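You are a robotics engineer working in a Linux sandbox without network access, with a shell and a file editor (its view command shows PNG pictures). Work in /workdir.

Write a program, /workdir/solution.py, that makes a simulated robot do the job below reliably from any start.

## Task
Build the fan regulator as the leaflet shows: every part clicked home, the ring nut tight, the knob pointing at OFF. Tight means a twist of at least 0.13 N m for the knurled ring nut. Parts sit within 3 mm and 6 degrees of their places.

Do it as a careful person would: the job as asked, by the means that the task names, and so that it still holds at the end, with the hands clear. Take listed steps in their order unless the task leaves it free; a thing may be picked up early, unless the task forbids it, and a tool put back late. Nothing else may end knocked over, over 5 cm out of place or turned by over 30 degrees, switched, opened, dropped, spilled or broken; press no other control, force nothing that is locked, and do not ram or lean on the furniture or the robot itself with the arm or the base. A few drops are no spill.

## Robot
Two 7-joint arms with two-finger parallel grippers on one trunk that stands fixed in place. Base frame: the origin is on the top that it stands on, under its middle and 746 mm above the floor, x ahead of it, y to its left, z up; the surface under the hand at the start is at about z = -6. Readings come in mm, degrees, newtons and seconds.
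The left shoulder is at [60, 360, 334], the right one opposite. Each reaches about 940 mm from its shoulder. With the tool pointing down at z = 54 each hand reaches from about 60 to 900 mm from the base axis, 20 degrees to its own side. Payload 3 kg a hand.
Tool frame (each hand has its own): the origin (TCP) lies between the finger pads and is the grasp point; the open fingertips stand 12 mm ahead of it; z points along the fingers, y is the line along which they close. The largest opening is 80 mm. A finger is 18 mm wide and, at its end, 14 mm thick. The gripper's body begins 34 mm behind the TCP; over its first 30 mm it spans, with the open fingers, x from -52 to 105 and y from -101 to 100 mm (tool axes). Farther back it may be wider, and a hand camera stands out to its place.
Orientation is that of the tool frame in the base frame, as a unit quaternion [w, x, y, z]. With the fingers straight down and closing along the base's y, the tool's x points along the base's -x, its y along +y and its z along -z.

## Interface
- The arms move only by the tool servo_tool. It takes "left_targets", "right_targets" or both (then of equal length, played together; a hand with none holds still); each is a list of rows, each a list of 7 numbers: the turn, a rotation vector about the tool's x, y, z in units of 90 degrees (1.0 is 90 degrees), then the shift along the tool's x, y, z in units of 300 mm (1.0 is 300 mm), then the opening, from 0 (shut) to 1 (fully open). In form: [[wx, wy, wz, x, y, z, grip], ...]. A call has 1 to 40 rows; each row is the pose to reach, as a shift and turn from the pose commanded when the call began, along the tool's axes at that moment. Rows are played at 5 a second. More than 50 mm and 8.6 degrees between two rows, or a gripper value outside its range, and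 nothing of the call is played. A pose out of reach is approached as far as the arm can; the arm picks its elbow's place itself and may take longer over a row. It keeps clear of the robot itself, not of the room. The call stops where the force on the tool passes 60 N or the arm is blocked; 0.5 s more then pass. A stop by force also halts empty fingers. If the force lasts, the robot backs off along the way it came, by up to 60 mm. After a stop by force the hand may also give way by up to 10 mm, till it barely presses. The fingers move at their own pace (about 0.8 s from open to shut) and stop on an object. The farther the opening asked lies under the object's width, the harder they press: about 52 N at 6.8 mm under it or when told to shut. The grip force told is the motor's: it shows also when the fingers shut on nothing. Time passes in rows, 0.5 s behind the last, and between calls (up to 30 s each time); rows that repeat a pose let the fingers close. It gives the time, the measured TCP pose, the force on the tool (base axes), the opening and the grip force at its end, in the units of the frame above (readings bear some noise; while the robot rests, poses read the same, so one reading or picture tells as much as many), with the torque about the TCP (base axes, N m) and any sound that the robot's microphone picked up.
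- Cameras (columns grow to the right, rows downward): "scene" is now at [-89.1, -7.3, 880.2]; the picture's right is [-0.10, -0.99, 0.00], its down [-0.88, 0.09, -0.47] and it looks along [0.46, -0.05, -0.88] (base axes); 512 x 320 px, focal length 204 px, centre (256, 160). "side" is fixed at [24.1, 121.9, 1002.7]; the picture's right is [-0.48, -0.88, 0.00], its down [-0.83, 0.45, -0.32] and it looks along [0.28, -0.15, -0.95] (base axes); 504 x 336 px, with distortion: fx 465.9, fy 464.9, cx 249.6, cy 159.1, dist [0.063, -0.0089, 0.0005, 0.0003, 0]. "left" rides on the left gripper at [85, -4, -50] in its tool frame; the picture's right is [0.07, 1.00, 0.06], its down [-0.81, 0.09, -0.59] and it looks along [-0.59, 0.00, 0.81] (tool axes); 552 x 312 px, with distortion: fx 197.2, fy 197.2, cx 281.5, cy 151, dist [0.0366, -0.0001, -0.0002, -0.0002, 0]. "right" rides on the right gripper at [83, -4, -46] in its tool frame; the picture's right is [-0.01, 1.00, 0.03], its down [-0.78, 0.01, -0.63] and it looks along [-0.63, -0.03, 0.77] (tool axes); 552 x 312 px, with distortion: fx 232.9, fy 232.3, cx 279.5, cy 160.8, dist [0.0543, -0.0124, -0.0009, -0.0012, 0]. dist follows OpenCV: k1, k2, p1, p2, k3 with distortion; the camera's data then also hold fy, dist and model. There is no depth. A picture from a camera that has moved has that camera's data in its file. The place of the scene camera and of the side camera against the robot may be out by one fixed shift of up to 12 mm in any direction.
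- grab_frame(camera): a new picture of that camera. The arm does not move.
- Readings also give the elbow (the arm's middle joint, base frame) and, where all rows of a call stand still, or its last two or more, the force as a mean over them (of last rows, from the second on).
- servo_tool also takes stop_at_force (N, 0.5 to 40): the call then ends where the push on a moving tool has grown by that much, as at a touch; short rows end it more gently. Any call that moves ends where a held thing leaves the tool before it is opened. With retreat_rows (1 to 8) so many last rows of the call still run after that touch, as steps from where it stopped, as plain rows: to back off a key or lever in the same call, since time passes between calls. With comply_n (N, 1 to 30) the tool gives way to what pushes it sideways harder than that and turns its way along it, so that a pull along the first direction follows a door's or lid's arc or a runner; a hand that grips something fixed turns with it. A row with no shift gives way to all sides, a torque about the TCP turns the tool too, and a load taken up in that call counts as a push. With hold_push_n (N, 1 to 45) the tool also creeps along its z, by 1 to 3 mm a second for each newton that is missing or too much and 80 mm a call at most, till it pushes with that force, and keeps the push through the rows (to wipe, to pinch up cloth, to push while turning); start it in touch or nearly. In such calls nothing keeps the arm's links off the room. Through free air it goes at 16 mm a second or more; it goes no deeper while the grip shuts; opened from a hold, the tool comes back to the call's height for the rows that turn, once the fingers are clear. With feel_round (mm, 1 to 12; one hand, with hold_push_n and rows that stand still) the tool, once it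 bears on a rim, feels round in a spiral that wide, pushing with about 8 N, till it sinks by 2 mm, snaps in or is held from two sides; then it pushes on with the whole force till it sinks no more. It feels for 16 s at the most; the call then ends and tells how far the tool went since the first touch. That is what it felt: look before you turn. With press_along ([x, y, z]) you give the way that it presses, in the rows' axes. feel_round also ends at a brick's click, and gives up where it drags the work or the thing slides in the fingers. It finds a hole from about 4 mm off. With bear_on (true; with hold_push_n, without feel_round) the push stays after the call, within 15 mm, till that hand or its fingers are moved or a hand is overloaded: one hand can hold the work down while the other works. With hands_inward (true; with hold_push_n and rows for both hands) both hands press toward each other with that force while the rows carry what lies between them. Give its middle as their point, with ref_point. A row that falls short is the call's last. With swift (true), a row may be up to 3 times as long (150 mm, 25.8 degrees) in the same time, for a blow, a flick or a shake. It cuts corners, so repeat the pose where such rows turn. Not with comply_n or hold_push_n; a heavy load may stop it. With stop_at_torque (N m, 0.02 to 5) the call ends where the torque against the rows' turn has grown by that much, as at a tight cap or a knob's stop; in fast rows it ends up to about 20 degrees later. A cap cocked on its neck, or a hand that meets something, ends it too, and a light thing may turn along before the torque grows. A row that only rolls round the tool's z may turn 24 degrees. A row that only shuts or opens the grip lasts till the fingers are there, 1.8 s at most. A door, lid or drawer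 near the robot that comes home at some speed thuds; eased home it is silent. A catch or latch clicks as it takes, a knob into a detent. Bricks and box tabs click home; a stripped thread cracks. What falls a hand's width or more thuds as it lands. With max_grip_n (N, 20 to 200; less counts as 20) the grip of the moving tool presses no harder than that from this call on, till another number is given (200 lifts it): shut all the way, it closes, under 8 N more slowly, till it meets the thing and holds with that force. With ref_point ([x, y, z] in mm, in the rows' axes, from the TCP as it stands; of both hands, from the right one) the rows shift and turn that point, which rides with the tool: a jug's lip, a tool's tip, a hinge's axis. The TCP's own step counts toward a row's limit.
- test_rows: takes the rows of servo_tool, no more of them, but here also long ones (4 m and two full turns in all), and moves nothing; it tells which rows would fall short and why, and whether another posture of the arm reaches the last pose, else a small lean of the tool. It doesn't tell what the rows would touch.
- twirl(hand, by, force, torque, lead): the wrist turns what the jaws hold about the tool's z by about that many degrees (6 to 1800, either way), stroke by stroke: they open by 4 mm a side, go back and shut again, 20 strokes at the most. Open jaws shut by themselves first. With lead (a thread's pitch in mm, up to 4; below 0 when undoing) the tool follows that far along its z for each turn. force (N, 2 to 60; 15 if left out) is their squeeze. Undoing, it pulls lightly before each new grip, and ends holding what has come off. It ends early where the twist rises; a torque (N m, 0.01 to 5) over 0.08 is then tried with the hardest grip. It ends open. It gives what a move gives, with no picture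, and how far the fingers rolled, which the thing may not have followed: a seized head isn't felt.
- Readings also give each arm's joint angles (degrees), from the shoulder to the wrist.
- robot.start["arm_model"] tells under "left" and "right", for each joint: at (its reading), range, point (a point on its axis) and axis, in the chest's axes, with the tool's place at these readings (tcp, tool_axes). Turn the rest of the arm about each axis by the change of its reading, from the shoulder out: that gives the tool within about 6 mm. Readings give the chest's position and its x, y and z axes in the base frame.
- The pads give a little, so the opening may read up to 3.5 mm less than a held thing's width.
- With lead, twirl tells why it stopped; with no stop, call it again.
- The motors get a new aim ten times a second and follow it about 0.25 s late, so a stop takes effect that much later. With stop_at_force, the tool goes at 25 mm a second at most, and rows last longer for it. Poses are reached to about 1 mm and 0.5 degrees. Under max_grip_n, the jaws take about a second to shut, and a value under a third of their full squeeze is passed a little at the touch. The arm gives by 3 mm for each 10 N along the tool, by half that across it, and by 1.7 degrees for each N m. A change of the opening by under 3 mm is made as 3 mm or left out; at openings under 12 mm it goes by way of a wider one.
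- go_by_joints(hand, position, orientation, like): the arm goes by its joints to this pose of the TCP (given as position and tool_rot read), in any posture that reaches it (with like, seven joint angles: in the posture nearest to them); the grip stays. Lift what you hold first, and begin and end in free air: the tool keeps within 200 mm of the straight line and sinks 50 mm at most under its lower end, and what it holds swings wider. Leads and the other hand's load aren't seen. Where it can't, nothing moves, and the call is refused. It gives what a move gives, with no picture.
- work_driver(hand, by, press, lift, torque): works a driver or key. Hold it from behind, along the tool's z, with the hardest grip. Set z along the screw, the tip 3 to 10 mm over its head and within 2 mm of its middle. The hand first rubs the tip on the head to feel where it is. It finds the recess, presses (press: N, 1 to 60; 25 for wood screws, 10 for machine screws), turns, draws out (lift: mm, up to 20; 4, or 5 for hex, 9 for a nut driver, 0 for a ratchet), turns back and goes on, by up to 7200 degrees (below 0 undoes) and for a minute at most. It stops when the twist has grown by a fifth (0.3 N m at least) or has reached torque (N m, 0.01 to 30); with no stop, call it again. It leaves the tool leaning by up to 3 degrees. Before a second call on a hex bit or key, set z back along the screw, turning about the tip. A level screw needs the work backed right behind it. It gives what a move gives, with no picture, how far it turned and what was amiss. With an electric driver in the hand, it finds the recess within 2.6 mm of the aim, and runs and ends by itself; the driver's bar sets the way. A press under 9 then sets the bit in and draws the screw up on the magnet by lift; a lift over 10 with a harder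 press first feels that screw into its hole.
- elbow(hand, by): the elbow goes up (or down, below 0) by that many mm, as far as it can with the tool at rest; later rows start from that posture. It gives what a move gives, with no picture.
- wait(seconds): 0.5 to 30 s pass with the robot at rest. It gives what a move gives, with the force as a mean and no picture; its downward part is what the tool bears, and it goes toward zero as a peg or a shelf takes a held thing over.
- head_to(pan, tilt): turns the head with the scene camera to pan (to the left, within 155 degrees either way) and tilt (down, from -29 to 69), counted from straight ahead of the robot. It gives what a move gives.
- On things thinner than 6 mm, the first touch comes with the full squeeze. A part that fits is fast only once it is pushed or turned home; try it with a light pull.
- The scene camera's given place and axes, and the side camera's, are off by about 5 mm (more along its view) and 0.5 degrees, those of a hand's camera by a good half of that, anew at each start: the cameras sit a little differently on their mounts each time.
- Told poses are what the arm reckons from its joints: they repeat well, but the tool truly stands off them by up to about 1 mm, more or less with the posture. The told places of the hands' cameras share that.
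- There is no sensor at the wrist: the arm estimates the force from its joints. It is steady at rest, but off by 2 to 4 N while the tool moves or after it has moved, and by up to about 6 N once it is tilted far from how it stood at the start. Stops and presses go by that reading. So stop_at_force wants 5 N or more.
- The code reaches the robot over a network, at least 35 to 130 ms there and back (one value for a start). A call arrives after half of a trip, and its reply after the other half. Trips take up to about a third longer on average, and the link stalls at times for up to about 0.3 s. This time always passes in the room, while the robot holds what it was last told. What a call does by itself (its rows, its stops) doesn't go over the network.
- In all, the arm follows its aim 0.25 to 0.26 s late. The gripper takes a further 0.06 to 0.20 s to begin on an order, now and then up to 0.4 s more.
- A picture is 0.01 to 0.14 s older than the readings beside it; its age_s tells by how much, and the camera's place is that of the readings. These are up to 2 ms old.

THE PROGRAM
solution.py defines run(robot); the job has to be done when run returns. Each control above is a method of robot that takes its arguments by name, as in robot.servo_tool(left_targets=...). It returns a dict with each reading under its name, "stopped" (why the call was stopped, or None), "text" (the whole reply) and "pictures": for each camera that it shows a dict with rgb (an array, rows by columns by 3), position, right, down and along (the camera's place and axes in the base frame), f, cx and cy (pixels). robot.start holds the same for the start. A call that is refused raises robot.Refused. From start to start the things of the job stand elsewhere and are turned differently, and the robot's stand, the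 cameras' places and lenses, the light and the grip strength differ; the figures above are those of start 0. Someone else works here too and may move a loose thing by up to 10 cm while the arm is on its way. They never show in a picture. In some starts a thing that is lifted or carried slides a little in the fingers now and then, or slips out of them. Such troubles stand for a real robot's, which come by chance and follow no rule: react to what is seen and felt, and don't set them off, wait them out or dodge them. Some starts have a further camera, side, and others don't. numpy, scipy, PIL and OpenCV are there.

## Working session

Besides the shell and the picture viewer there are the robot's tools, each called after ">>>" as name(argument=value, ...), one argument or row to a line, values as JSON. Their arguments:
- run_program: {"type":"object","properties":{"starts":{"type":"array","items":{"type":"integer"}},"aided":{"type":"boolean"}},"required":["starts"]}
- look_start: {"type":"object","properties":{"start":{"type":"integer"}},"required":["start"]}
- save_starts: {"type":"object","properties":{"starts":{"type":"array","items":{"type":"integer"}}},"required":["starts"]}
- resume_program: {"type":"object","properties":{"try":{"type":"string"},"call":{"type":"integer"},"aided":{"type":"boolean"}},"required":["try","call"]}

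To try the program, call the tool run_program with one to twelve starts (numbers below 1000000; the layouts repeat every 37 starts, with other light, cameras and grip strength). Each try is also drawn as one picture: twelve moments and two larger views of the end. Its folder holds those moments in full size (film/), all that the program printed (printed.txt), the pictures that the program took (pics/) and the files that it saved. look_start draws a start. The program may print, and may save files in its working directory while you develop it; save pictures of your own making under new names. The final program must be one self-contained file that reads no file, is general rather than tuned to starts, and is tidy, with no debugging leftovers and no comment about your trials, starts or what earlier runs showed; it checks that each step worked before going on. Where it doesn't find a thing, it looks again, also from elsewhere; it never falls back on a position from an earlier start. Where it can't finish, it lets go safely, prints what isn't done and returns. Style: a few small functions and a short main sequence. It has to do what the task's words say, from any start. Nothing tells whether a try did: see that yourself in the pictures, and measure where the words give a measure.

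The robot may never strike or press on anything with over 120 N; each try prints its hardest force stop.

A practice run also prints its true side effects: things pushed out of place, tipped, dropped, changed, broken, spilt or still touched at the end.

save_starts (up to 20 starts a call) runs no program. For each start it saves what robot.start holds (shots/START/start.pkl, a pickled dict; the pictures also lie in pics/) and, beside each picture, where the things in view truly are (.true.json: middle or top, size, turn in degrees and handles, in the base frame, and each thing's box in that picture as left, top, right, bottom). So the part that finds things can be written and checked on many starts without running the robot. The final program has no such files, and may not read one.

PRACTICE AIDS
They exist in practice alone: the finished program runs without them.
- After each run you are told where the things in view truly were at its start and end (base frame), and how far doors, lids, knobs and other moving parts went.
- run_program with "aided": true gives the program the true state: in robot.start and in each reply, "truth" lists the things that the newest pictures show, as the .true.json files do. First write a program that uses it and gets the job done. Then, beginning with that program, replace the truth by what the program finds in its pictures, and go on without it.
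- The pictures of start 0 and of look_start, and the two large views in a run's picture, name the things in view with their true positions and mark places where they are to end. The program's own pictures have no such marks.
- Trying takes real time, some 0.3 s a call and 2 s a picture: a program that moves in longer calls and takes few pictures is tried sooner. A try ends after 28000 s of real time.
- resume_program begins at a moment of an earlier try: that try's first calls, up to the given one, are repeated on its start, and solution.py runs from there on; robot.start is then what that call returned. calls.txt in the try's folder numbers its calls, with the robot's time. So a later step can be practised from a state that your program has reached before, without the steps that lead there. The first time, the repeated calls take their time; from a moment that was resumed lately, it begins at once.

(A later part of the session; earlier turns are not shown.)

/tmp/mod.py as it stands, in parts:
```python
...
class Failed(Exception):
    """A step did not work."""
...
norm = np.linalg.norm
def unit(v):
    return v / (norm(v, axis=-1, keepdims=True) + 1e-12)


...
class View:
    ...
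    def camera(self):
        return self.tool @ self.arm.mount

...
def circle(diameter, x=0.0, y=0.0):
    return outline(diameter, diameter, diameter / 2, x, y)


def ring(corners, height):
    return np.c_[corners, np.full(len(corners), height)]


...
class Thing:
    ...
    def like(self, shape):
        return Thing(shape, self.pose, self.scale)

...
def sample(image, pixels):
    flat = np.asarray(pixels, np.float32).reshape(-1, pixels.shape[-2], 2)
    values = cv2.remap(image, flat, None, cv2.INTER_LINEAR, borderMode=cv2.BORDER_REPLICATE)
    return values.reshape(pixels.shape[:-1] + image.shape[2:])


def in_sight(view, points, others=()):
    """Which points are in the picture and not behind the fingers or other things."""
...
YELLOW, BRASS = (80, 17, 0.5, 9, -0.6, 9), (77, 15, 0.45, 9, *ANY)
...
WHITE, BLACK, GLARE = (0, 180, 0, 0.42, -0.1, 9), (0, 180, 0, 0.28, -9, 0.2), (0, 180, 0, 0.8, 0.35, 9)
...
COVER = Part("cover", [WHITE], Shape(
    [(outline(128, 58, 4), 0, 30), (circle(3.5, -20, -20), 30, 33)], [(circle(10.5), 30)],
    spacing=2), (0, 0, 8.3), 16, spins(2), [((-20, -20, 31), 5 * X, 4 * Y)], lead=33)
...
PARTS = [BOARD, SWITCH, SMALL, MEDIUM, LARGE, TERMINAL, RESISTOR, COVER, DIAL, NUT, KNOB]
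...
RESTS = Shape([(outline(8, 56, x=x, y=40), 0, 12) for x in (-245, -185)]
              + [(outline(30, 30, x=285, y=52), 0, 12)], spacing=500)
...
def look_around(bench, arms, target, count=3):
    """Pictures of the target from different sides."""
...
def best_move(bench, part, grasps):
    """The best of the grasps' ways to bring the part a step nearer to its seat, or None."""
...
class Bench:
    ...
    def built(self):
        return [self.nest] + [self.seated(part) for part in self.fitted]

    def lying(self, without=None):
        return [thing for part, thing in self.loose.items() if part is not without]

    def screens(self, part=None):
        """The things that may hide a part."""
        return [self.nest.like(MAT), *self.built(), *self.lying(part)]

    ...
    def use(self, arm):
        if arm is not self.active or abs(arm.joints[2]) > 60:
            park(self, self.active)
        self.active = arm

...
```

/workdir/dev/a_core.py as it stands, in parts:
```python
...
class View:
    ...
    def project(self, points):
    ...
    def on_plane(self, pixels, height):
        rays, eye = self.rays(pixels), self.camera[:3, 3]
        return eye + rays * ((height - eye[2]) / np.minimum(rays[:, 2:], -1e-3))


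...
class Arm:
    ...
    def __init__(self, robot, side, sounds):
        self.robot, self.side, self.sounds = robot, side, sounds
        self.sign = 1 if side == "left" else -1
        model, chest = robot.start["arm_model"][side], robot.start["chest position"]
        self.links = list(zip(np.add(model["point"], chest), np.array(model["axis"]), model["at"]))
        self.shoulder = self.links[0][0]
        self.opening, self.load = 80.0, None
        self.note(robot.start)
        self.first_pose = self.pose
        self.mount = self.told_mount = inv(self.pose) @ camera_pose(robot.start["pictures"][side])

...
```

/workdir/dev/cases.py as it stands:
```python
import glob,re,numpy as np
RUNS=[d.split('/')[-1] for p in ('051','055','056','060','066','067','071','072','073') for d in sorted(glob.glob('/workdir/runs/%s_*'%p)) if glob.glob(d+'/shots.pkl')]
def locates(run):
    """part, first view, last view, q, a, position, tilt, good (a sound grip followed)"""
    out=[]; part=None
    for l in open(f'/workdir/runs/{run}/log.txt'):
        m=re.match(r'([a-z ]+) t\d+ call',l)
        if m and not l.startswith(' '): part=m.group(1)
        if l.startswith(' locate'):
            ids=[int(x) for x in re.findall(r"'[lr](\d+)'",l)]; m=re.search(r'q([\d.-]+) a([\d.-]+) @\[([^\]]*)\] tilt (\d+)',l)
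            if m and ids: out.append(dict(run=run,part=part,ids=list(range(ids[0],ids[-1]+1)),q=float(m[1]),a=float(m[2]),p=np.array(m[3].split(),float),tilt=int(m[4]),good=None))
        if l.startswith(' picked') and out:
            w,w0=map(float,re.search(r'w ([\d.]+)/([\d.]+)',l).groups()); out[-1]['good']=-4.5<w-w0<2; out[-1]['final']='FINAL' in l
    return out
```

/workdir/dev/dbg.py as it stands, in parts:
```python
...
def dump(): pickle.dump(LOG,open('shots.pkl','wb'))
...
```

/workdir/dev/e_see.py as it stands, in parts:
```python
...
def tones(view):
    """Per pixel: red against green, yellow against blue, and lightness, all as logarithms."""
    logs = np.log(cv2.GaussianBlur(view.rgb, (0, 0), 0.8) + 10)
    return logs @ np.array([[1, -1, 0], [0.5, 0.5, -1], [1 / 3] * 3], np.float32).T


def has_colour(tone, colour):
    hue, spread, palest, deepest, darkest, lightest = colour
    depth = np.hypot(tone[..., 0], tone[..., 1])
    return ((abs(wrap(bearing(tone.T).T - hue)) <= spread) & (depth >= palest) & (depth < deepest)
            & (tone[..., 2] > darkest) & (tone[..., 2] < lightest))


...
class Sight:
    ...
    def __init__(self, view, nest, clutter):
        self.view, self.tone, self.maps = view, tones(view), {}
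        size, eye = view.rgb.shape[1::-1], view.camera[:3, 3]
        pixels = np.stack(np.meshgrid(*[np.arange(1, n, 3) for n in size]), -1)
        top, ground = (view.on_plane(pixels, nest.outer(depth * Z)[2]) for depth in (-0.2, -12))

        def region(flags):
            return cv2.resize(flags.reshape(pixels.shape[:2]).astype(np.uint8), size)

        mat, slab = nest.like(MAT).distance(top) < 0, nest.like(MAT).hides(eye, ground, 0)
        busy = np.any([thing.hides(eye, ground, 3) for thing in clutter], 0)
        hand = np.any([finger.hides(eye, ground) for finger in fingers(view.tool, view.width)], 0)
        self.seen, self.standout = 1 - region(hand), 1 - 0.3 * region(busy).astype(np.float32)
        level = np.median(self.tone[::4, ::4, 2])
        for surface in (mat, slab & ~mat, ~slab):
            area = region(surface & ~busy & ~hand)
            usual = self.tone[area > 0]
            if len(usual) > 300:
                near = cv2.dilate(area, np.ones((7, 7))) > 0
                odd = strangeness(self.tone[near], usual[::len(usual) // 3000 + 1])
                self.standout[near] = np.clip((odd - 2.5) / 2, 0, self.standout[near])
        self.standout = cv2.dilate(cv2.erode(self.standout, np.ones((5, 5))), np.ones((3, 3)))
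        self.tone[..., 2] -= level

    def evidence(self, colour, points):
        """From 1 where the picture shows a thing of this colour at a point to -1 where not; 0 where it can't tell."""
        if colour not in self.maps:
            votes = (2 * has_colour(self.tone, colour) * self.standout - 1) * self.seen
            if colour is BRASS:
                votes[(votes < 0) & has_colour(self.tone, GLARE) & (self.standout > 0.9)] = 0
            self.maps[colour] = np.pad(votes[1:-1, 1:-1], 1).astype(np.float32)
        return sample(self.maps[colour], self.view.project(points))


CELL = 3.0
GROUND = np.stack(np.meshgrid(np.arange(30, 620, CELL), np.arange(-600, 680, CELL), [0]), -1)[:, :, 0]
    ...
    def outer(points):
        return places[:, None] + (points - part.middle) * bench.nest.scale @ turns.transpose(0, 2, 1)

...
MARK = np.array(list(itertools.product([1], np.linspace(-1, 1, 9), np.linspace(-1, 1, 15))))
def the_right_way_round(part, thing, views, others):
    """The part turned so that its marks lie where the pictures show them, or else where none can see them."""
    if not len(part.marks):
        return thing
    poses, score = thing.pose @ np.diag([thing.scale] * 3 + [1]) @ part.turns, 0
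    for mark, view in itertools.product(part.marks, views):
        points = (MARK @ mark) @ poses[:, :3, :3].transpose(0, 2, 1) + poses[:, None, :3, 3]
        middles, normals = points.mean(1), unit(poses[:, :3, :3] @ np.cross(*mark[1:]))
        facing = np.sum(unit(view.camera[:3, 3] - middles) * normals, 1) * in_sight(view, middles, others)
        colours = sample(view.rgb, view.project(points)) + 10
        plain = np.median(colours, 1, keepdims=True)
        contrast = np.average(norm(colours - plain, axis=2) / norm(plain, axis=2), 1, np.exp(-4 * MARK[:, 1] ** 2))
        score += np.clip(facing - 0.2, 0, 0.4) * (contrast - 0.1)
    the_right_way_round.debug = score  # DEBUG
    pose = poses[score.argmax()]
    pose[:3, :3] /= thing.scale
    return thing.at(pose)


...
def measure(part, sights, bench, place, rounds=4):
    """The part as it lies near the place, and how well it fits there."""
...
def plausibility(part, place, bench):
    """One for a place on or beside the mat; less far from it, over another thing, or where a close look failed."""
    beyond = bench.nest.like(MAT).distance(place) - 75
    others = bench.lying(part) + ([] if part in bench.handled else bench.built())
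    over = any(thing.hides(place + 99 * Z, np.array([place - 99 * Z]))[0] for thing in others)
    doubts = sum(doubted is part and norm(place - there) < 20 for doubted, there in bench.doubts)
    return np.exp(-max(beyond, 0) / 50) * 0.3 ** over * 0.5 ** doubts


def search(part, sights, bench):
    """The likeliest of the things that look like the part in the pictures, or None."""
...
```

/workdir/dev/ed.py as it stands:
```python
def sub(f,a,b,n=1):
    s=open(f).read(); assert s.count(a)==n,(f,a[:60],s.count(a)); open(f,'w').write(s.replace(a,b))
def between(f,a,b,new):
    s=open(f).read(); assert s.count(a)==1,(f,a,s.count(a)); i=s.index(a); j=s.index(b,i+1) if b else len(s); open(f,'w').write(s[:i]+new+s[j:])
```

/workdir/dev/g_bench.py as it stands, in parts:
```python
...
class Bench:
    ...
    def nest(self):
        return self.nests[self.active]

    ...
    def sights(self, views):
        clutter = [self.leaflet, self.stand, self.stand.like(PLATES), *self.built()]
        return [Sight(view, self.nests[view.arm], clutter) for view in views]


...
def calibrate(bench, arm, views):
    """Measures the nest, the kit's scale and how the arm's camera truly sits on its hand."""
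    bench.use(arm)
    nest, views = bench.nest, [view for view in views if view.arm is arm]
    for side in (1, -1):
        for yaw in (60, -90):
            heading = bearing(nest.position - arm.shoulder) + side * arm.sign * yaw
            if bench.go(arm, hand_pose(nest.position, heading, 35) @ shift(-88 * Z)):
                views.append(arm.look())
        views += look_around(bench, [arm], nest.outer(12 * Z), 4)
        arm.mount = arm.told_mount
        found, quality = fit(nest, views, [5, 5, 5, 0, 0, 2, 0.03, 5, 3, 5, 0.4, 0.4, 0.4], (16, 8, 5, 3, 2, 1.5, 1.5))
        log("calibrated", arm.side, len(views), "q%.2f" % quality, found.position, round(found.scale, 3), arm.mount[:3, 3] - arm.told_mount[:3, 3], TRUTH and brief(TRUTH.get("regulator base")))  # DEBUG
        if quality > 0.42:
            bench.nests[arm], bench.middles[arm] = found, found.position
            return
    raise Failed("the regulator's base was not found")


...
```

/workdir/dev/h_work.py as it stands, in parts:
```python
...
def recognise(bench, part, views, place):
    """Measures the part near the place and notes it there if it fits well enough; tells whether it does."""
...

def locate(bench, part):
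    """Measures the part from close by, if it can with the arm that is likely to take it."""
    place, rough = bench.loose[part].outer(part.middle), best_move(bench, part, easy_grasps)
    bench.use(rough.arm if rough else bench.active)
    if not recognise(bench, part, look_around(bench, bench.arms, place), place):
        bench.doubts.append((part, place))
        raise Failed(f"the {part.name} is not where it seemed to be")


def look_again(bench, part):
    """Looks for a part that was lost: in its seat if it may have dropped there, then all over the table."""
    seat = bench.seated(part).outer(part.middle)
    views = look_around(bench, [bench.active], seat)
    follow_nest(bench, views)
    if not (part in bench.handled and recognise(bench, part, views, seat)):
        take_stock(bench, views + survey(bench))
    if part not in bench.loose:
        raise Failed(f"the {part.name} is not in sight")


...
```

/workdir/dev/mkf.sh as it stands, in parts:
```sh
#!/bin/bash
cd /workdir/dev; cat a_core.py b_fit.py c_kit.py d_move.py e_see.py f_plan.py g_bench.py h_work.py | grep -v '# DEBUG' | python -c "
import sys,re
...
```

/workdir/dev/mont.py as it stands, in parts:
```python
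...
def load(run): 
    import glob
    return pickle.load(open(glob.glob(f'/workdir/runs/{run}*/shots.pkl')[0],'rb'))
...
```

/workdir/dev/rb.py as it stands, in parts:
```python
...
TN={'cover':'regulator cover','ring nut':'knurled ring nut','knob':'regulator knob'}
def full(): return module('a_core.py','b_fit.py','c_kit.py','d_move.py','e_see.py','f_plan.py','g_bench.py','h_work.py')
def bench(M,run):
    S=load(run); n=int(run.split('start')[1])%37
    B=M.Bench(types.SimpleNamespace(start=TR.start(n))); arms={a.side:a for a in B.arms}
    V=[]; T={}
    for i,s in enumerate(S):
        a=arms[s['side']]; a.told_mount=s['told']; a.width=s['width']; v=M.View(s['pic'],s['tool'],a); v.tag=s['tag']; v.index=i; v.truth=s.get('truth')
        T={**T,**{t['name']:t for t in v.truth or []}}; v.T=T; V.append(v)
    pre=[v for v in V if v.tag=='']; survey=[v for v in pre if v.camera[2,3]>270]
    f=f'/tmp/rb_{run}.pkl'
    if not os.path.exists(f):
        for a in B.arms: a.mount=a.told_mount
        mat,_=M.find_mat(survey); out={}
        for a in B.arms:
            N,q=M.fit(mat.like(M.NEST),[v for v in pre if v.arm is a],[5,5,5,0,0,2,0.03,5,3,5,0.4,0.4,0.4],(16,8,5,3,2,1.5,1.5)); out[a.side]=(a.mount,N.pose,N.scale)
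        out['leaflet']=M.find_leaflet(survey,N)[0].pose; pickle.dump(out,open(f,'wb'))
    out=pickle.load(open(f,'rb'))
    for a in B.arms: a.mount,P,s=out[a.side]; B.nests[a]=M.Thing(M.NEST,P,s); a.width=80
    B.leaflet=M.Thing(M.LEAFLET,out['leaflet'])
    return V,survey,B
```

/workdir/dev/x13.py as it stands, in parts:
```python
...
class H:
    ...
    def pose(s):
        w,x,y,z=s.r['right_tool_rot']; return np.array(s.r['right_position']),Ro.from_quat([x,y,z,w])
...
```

```bash
cd /workdir/dev && export OMP_NUM_THREADS=1 && cat > p1.py <<'EOF'
from ed import *
sub('a_core.py','''        self.opening, self.load = 80.0, None
''','''        self.opening, self.load, self.colour_cast = 80.0, None, np.zeros(3)
''')
sub('e_see.py','''    return logs @ np.array([[1, -1, 0], [0.5, 0.5, -1], [1 / 3] * 3], np.float32).T
''','''    return logs @ np.float32([[1, -1, 0], [0.5, 0.5, -1], [1 / 3] * 3]).T - np.float32(view.arm.colour_cast)


def balance_colours(arm, views, nest):
    """Measures the colour cast of the arm's camera on the base, which is plain grey."""
    points = nest.outer(np.mgrid[-44:45:4, -20:21:4, 12:13].T.reshape(-1, 3))
    grey = np.vstack([sample(tones(view), view.project(points))[in_sight(view, points)] for view in views])
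    arm.colour_cast = np.clip(arm.colour_cast + np.median(grey, 0), -0.17, 0.17) * [1, 1, 0]
''')
sub('g_bench.py','''found, found.position
            return
''','''found, found.position
            return balance_colours(arm, views, found)
''')
sub('e_see.py','''        self.view, self.tone, self.maps = view, tones(view), {}
''','''        self.view, self.nest, self.tone, self.maps = view, nest, tones(view), {}
''')
between('e_see.py','    def evidence(','CELL = 3.0','''    def round_a_hole(self):
        """Which pixels ring a dark spot as the nut's face does. On wood of its colour, only that gives it away."""
        size, tone = self.view.rgb.shape[1::-1], self.tone[::2, ::2]
        pixels = np.stack(np.meshgrid(*[np.arange(0, n, 2) for n in size]), -1)
        face = self.view.on_plane(pixels, self.nest.outer(-5 * Z)[2]).reshape(tone.shape)
        around = np.array([self.view.project(face + step) / 2 for step in ring(circle(16), 0)])
        brass = np.where(has_colour(tone, BRASS), tone[..., 2], -9)
        holes = np.float32(sample(brass, around).min(0) > tone[..., 2] + 0.1)
        return cv2.resize(sample(holes, around).sum(0).clip(0, 1), size)

    def evidence(self, colour, points):
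        """From 1 where the picture shows a thing of this colour at a point to -1 where not; 0 where it can't tell."""
        if colour not in self.maps:
            votes = 2 * has_colour(self.tone, colour) * self.standout - 1
            if colour is BRASS:
                votes[(votes < 0) & has_colour(self.tone, GLARE) & (self.standout > 0.9)] = 0
                votes = np.maximum(votes, 2 * self.round_a_hole() - 1)
            self.maps[colour] = np.pad((votes * self.seen)[1:-1, 1:-1], 1).astype(np.float32)
        return sample(self.maps[colour], self.view.project(points))


''')
sub('rb.py','''    B.leaflet=M.Thing''','''    for a in B.arms: M.balance_colours(a,[v for v in pre if v.arm is a],B.nests[a])
    B.leaflet=M.Thing''')
EOF
python p1.py; cat > n4.py <<'EOF'
from rb import *
from cases import *
M=full(); M.log=lambda *a:None
T=pickle.load(open('/tmp/T.pkl','rb'))
rows=[]
for run in sys.argv[1:]:
    V,survey,B=bench(M,run); c=T[run,'ring nut']; p=c['p']
    ims=[]
    vs=[v for v in survey if M.in_sight(v,p[None])[0]][:2]+[V[i] for i in c['ids']]
    for s in B.sights(vs[:2]):
        t0=time.time(); h=s.round_a_hole(); print(time.time()-t0); s.evidence(M.BRASS,p[None])
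        im=s.view.rgb.copy(); im[...,2]=np.maximum(im[...,2],h*255); im[...,1]=np.maximum(im[...,1],(s.maps[M.BRASS]>0)*200)
        ims.append(im.astype(np.uint8)[::-1,::-1])
    rows.append(np.hstack(ims))
cv2.imwrite('m.png',np.vstack(rows)[...,::-1])
EOF
python n4.py 071_start2013 071_start2015 071_start2012
```

```text
0.048857927322387695
0.03985452651977539
0.04006457328796387
0.03964090347290039
0.042656660079956055
0.042604684829711914
```

View /workdir/dev/m.png

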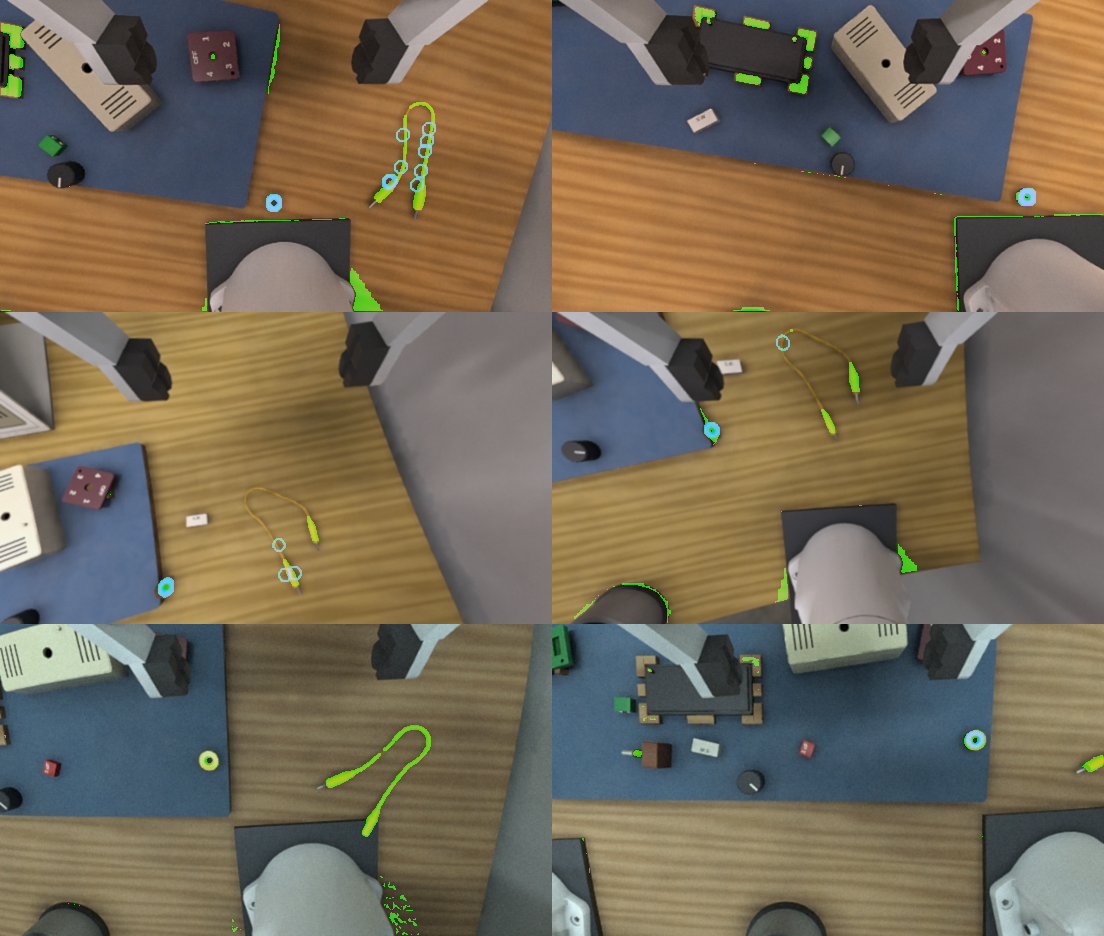

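```bash
cd /workdir/dev && export OMP_NUM_THREADS=1 && cat > p2.py <<'EOF'
from ed import *
sub('e_see.py','''> tone[..., 2] + 0.1)''','''> cv2.blur(tone[..., 2], (3, 3)) + 0.08)''')
sub('e_see.py','''    others = bench.lying(part) + ([] if part in bench.handled else bench.built())
''','''    others = [bench.nest.like(RESTS), *bench.lying(part), *([] if part in bench.handled else bench.built())]
''')
EOF
python p2.py; cat > n5.py <<'EOF'
from rb import *
from cases import *
M=full(); M.log=lambda *a:None
T=pickle.load(open('/tmp/T.pkl','rb')); out={}
for run in RUNS[int(sys.argv[1])::2]:
    V,survey,B=bench(M,run); B.active=[v for v in V if v.tag==''][-1].arm
    sights=B.sights(survey)
    for part in sorted(M.PARTS,key=lambda p:-p.size.prod()):
        th=M.search(part,sights,B)
        if th: B.loose[part]=th
        out[run,part.name]=[(s,t.outer(part.middle),t.pose) for s,t in sorted(M.search.debug[1:],key=lambda o:-o[0])]
pickle.dump(out,open('/tmp/stock%s.pkl'%sys.argv[1],'wb'))
EOF
cat > n6.py <<'EOF'
from util import *
T=pickle.load(open('/tmp/T.pkl','rb')); S={**pickle.load(open('/tmp/stock0.pkl','rb')),**pickle.load(open('/tmp/stock1.pkl','rb'))}
for part in sorted({k[1] for k in T}):
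    R=[(k[0],v,S[k]) for k,v in T.items() if k[1]==part and k in S]
    print(part,'old',np.percentile([v['sc'][0] for _,v,s in R],[0,5,20,50]).round(2),'new',np.percentile([s[0][0] if s else 0 for _,v,s in R],[0,5,20,50]).round(2),'second',np.percentile([s[1][0] if len(s)>1 else 0 for _,v,s in R],[50,80,95,100]).round(2))
    for r,v,s in R:
        d=np.linalg.norm(v['p']-s[0][1]) if s else 999; d0=np.linalg.norm(v['p']-v['stock'])
        if (d>20 and abs(d-d0)>8) or (d0>20 and d<20) or d>110 or s[0][0]<0.2: print('    ',r,'d %.0f (%.0f)'%(d,d0),v['sc'][:2],[(round(float(o[0]),2),o[1].round().tolist()) for o in s[:2]],v['p'].round(),'tilt',v['tilt'])
EOF
time (python n5.py 0 & python n5.py 1; wait) 2>&1 | tail; python n6.py
```

```text
Still running in the background as job /tmp/bash_jobs.1000/168adfe8ee4d (pid 20452).
```

```bash
cat /tmp/bash_jobs.1000/168adfe8ee4d/std*
```

```text
real	10m41.358s
user	20m43.091s
sys	0m7.318s
ceramic resistor old [0.52 0.69 0.81 0.88] new [0.52 0.69 0.8  0.88] second [0.28 0.34 0.56 0.67]
circuit board old [0.43 0.48 0.64 0.75] new [0.64 0.69 0.73 0.79] second [0. 0. 0. 0.]
cover old [0.4  0.73 0.78 0.88] new [0.4  0.72 0.77 0.88] second [0.05 0.1  0.24 0.33]
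dial plate old [0.02 0.49 0.67 0.76] new [0.19 0.2  0.22 0.24] second [0.   0.   0.   0.02]
     051_start1006 d 0 (1) [0.51, 0.0] [(0.19, [400.0, -201.0, 18.0])] [ 400. -201.   19.] tilt 0
     067_start2002 d 1 (1) [0.62, -0.01] [(0.19, [330.0, -228.0, 17.0]), (0.0, [279.0, 220.0, 30.0])] [ 330. -227.   18.] tilt 0
     067_start2007 d 0 (0) [0.67] [(0.2, [388.0, -193.0, 19.0])] [ 389. -193.   19.] tilt 0
     071_start2039 d 1 (1) [0.7] [(0.2, [330.0, -228.0, 18.0])] [ 331. -228.   18.] tilt 0
     071_start2076 d 0 (0) [0.63] [(0.2, [330.0, -228.0, 18.0])] [ 331. -228.   18.] tilt 0
knob old [0.24 0.31 0.52 0.72] new [0.32 0.4  0.67 0.77] second [0.13 0.21 0.25 0.4 ]
large capacitor old [0.6  0.7  0.78 0.89] new [0.6  0.7  0.78 0.89] second [0.24 0.29 0.35 0.44]
     067_start1039 d 456 (456) [0.69, 0.24] [(0.7, [242.0, 366.0, 5.0]), (0.25, [223.0, -274.0, 19.0])] [269. -89.  12.] tilt 90
medium capacitor old [0.17 0.42 0.53 0.7 ] new [0.43 0.5  0.61 0.73] second [0.   0.   0.   0.06]
     055_start1023 d 225 (225) [0.58] [(0.73, [470.0, 30.0, -2.0])] [253.  87.   9.] tilt 90
ring nut old [0.04 0.22 0.81 0.93] new [0.15 0.28 0.84 0.94] second [0.08 0.1  0.15 0.26]
     055_start1016 d 2 (634) [0.04, 0.03] [(0.2, [292.0, -176.0, 2.0]), (0.05, [212.0, 450.0, 11.0])] [ 292. -176.    4.] tilt 51
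     071_start2012 d 0 (157) [0.11, 0.1] [(1.06, [251.0, -243.0, 8.0]), (0.11, [216.0, -396.0, 6.0])] [ 251. -243.    8.] tilt 0
     071_start2013 d 1 (140) [0.05, 0.03] [(0.68, [182.0, -350.0, -3.0]), (0.02, [417.0, 276.0, 8.0])] [ 183. -350.   -3.] tilt 0
     071_start2015 d 1 (336) [0.13, 0.13] [(0.15, [291.0, -179.0, 3.0]), (0.08, [179.0, 139.0, -2.0])] [ 291. -178.    3.] tilt 56
rotary switch old [0.49 0.56 0.64 0.74] new [0.54 0.63 0.68 0.72] second [0.04 0.08 0.09 0.25]
     055_start1024 d 53 (43) [0.78, 0.23] [(0.78, [287.0, 281.0, 21.0]), (0.08, [401.0, -250.0, 28.0])] [312. 235.  23.] tilt 90
     060_start1033 d 57 (43) [0.59] [(0.69, [270.0, 162.0, 22.0])] [279. 106.  22.] tilt 90
     071_start2010 d 22 (6) [0.75, 0.02] [(0.71, [409.0, 326.0, 16.0]), (0.02, [32.0, -472.0, 7.0])] [398. 344.  12.] tilt 116
small capacitor old [0.61 0.77 0.82 0.9 ] new [0.73 0.79 0.84 0.9 ] second [0.02 0.04 0.06 0.08]
     051_start1001 d 447 (447) [0.86, -0.0] [(0.9, [461.0, 282.0, -1.0]), (-0.03, [308.0, 326.0, 16.0])] [ 242. -107.   11.] tilt 90
     066_start1038 d 383 (383) [0.89] [(0.9, [462.0, 282.0, -1.0]), (0.04, [422.0, -226.0, 15.0])] [241. -31.  11.] tilt 90
terminal block old [0.57 0.7  0.82 0.9 ] new [0.53 0.73 0.84 0.91] second [0.17 0.19 0.21 0.27]
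     055_start1025 d 351 (351) [0.94, 0.14] [(0.91, [163.0, -207.0, 1.0]), (0.12, [418.0, 111.0, 24.0])] [318. 107.  14.] tilt 90
```

```bash
cd /workdir/dev && export OMP_NUM_THREADS=1 && cat > p3.py <<'EOF'
from ed import *
sub('e_see.py','''    others = [bench.nest.like(RESTS), *bench.lying(part), *([] if part in bench.handled else bench.built())]
''','''    others = bench.lying(part) + ([] if part in bench.handled else bench.built())
''')
EOF
python p3.py; cat > n7.py <<'EOF'
from rb import *
from cases import *
M=full(); M.log=lambda *a:None
from numpy.linalg import norm
out=[]
for run in RUNS[int(sys.argv[1])::2]:
    V,survey,B=bench(M,run)
    for c in locates(run):
        part=next(p for p in M.PARTS if p.name==c['part'])
        if part in (M.COVER,M.BOARD,M.DIAL) and c['good']:
            B.fitted=M.PARTS[:M.PARTS.index(part)]
            views=[V[i] for i in c['ids']]; B.active=views[0].arm
            th,q=M.measure(part,B.sights(views),B,c['p'])
            poses=th.pose@np.diag([th.scale]*3+[1])@part.turns; rec=[]
            for mark in part.marks:
              for view in views:
                points = (M.MARK @ mark) @ poses[:, :3, :3].transpose(0, 2, 1) + poses[:, None, :3, 3]
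                middles, normals = points.mean(1), M.unit(poses[:, :3, :3] @ np.cross(*mark[1:]))
                facing = np.sum(M.unit(view.camera[:3, 3] - middles) * normals, 1) * M.in_sight(view, middles, B.screens(part))
                wide=middles[:,None]+1.5*(points-middles[:,None]); clear=M.in_sight(view,wide.reshape(-1,3),B.screens(part)).reshape(len(poses),-1).all(1)
                colours = M.sample(view.rgb, view.project(points)) + 10
                plain = np.median(colours, 1, keepdims=True)
                contrast = np.average(norm(colours - plain, axis=2) / norm(plain, axis=2), 1, np.exp(-4 * M.MARK[:, 1] ** 2))
                rec.append((facing,clear,contrast,plain.mean((1,2))))
            out.append((run,part.name,c['final'],np.array(rec)))
pickle.dump(out,open('/tmp/marks%s.pkl'%sys.argv[1],'wb'))
EOF
cat > n8.py <<'EOF'
from util import *
np.set_printoptions(precision=3)
C=pickle.load(open('/tmp/marks0.pkl','rb'))+pickle.load(open('/tmp/marks1.pkl','rb'))
for name in ('cover','circuit board','dial plate'):
    R=[c for c in C if c[1]==name and (c[0],name)!=('071_start2012','cover')]
    A=np.concatenate([c[3] for c in R])
    for k in range(A.shape[2]):
        ok=(A[:,0,k]>0.3); cl=ok&(A[:,1,k]>0)
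        print(name,k,ok.sum(),np.percentile(A[ok,2,k],[0,2,10,50,90,98,100]),cl.sum(),np.percentile(A[cl,2,k],[0,2,10,50,90,98,100]))
    for th in (0.1,0.07,0.05,0.035):
        sc=[(np.clip(c[3][:,0]-0.2,0,0.4)*c[3][:,1]*(c[3][:,2]-th)).sum(0) for c in R]
        print('  th',th,'margin',np.percentile([s[0]-s[1:].max() for s in sc],[0,2,10,50]))
print([c[3] for c in C if c[:2]==('071_start2012','cover')])
EOF
time (python n7.py 0 & python n7.py 1; wait) 2>&1 | tail; python n8.py
```

```text
cover 0 312 [0.039 0.057 0.072 0.107 0.152 0.181 0.212] 312 [0.039 0.057 0.072 0.107 0.152 0.181 0.212]
cover 1 312 [0.004 0.004 0.006 0.011 0.022 0.03  0.084] 312 [0.004 0.004 0.006 0.011 0.022 0.03  0.084]
  th 0.1 margin [0.073 0.076 0.09  0.112]
  th 0.07 margin [0.069 0.076 0.09  0.112]
  th 0.05 margin [0.066 0.076 0.09  0.112]
  th 0.035 margin [0.063 0.076 0.09  0.112]
circuit board 0 498 [0.12  0.196 0.233 0.29  0.33  0.353 0.375] 498 [0.12  0.196 0.233 0.29  0.33  0.353 0.375]
circuit board 1 498 [0.005 0.007 0.009 0.016 0.026 0.038 0.06 ] 498 [0.005 0.007 0.009 0.016 0.026 0.038 0.06 ]
  th 0.1 margin [0.477 0.499 0.537 0.634]
  th 0.07 margin [0.477 0.499 0.537 0.634]
  th 0.05 margin [0.478 0.499 0.537 0.631]
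  th 0.035 margin [0.478 0.498 0.537 0.63 ]
dial plate 0 525 [0.18  0.205 0.234 0.334 0.533 0.709 0.882] 525 [0.18  0.205 0.234 0.334 0.533 0.709 0.882]
dial plate 1 526 [0.007 0.009 0.013 0.116 0.331 0.376 0.434] 521 [0.007 0.009 0.013 0.07  0.332 0.376 0.434]
dial plate 2 524 [0.007 0.009 0.012 0.022 0.036 0.05  0.08 ] 524 [0.007 0.009 0.012 0.022 0.036 0.05  0.08 ]
dial plate 3 526 [0.005 0.009 0.012 0.099 0.355 0.387 0.416] 522 [0.005 0.009 0.012 0.054 0.351 0.387 0.416]
  th 0.1 margin [0.14  0.181 0.225 0.477]
  th 0.07 margin [0.14  0.181 0.225 0.478]
  th 0.05 margin [0.14  0.181 0.226 0.478]
  th 0.035 margin [0.14  0.181 0.226 0.478]
[array([[[  0.923,   0.   ],
        [  1.   ,   0.   ],
        [  0.08 ,   0.024],
        [162.505, 147.115]],

       [[  0.726,   0.   ],
        [  1.   ,   0.   ],
        [  0.138,   0.053],
        [129.714, 164.476]],

       [[  0.665,   0.   ],
        [  1.   ,   0.   ],
        [  0.163,   0.581],
        [118.718,  61.863]]])]
real	2m11.802s
user	4m2.157s
sys	0m4.962s
```

```bash
cd /workdir/dev && export OMP_NUM_THREADS=1 && cat > p4.py <<'EOF'
from ed import *
sub('e_see.py','''        colours = sample(view.rgb, view.project(points)) + 10
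''','''        surround = 1.5 * points - 0.5 * middles[:, None]
        facing *= in_sight(view, surround.reshape(-1, 3)).reshape(len(poses), -1).all(1)
        colours = sample(view.rgb, view.project(points)) + 10
''')
sub('e_see.py','''(contrast - 0.1)''','''(contrast - (0.045 if part is COVER else 0.1))''')
between('h_work.py','def locate(','def look_again','''def locate(bench, part):
    """Measures the part from close by, with the arm that is likely to take it; again if it lay off the aim."""
    for _ in range(2):
        place, rough = bench.loose[part].outer(part.middle), best_move(bench, part, easy_grasps)
        bench.use(rough.arm if rough else bench.active)
        if not recognise(bench, part, look_around(bench, bench.arms, place), place):
            bench.doubts.append((part, place))
            raise Failed(f"the {part.name} is not where it seemed to be")
        if norm(bench.loose[part].outer(part.middle) - place) < 20:
            break


''')
EOF
python p4.py; ./mkd.sh; cat mkd.sh mkf.sh ev.sh
```

```text
unused __getattr__
unused os
#!/bin/bash
cd /workdir/dev; cat a_core.py b_fit.py c_kit.py d_move.py e_see.py f_plan.py g_bench.py h_work.py dbg.py > /workdir/solution.py; python undef.py /workdir/solution.py
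#!/bin/bash
cd /workdir/dev; cat a_core.py b_fit.py c_kit.py d_move.py e_see.py f_plan.py g_bench.py h_work.py | grep -v '# DEBUG' | python -c "
import sys,re
s=sys.stdin.read(); s=re.sub(r'\n+(# -{20})',r'\n\n\n\1',s); sys.stdout.write(s.rstrip()+'\n')" > /workdir/solution.py; python undef.py /workdir/solution.py; python -m py_compile /workdir/solution.py; wc /workdir/solution.py
#!/bin/bash
for d in /workdir/runs/$1*; do echo "== $(basename $d)"; grep -v stroke $d/log.txt | grep -E "stopped|PARK BY|DRAG|FINGERTIPS|pop|thud|crack|GAVE|NOT FITTED|FAILED|Trace|CLINGS|missed|refused" | sed 's/\.0\([],]\)/\1/g; s/  */ /g; s/; the commanded pose[a-z ]*//; s/\[ /[/g' | cut -c1-170 | head -${2:-14}; done
```

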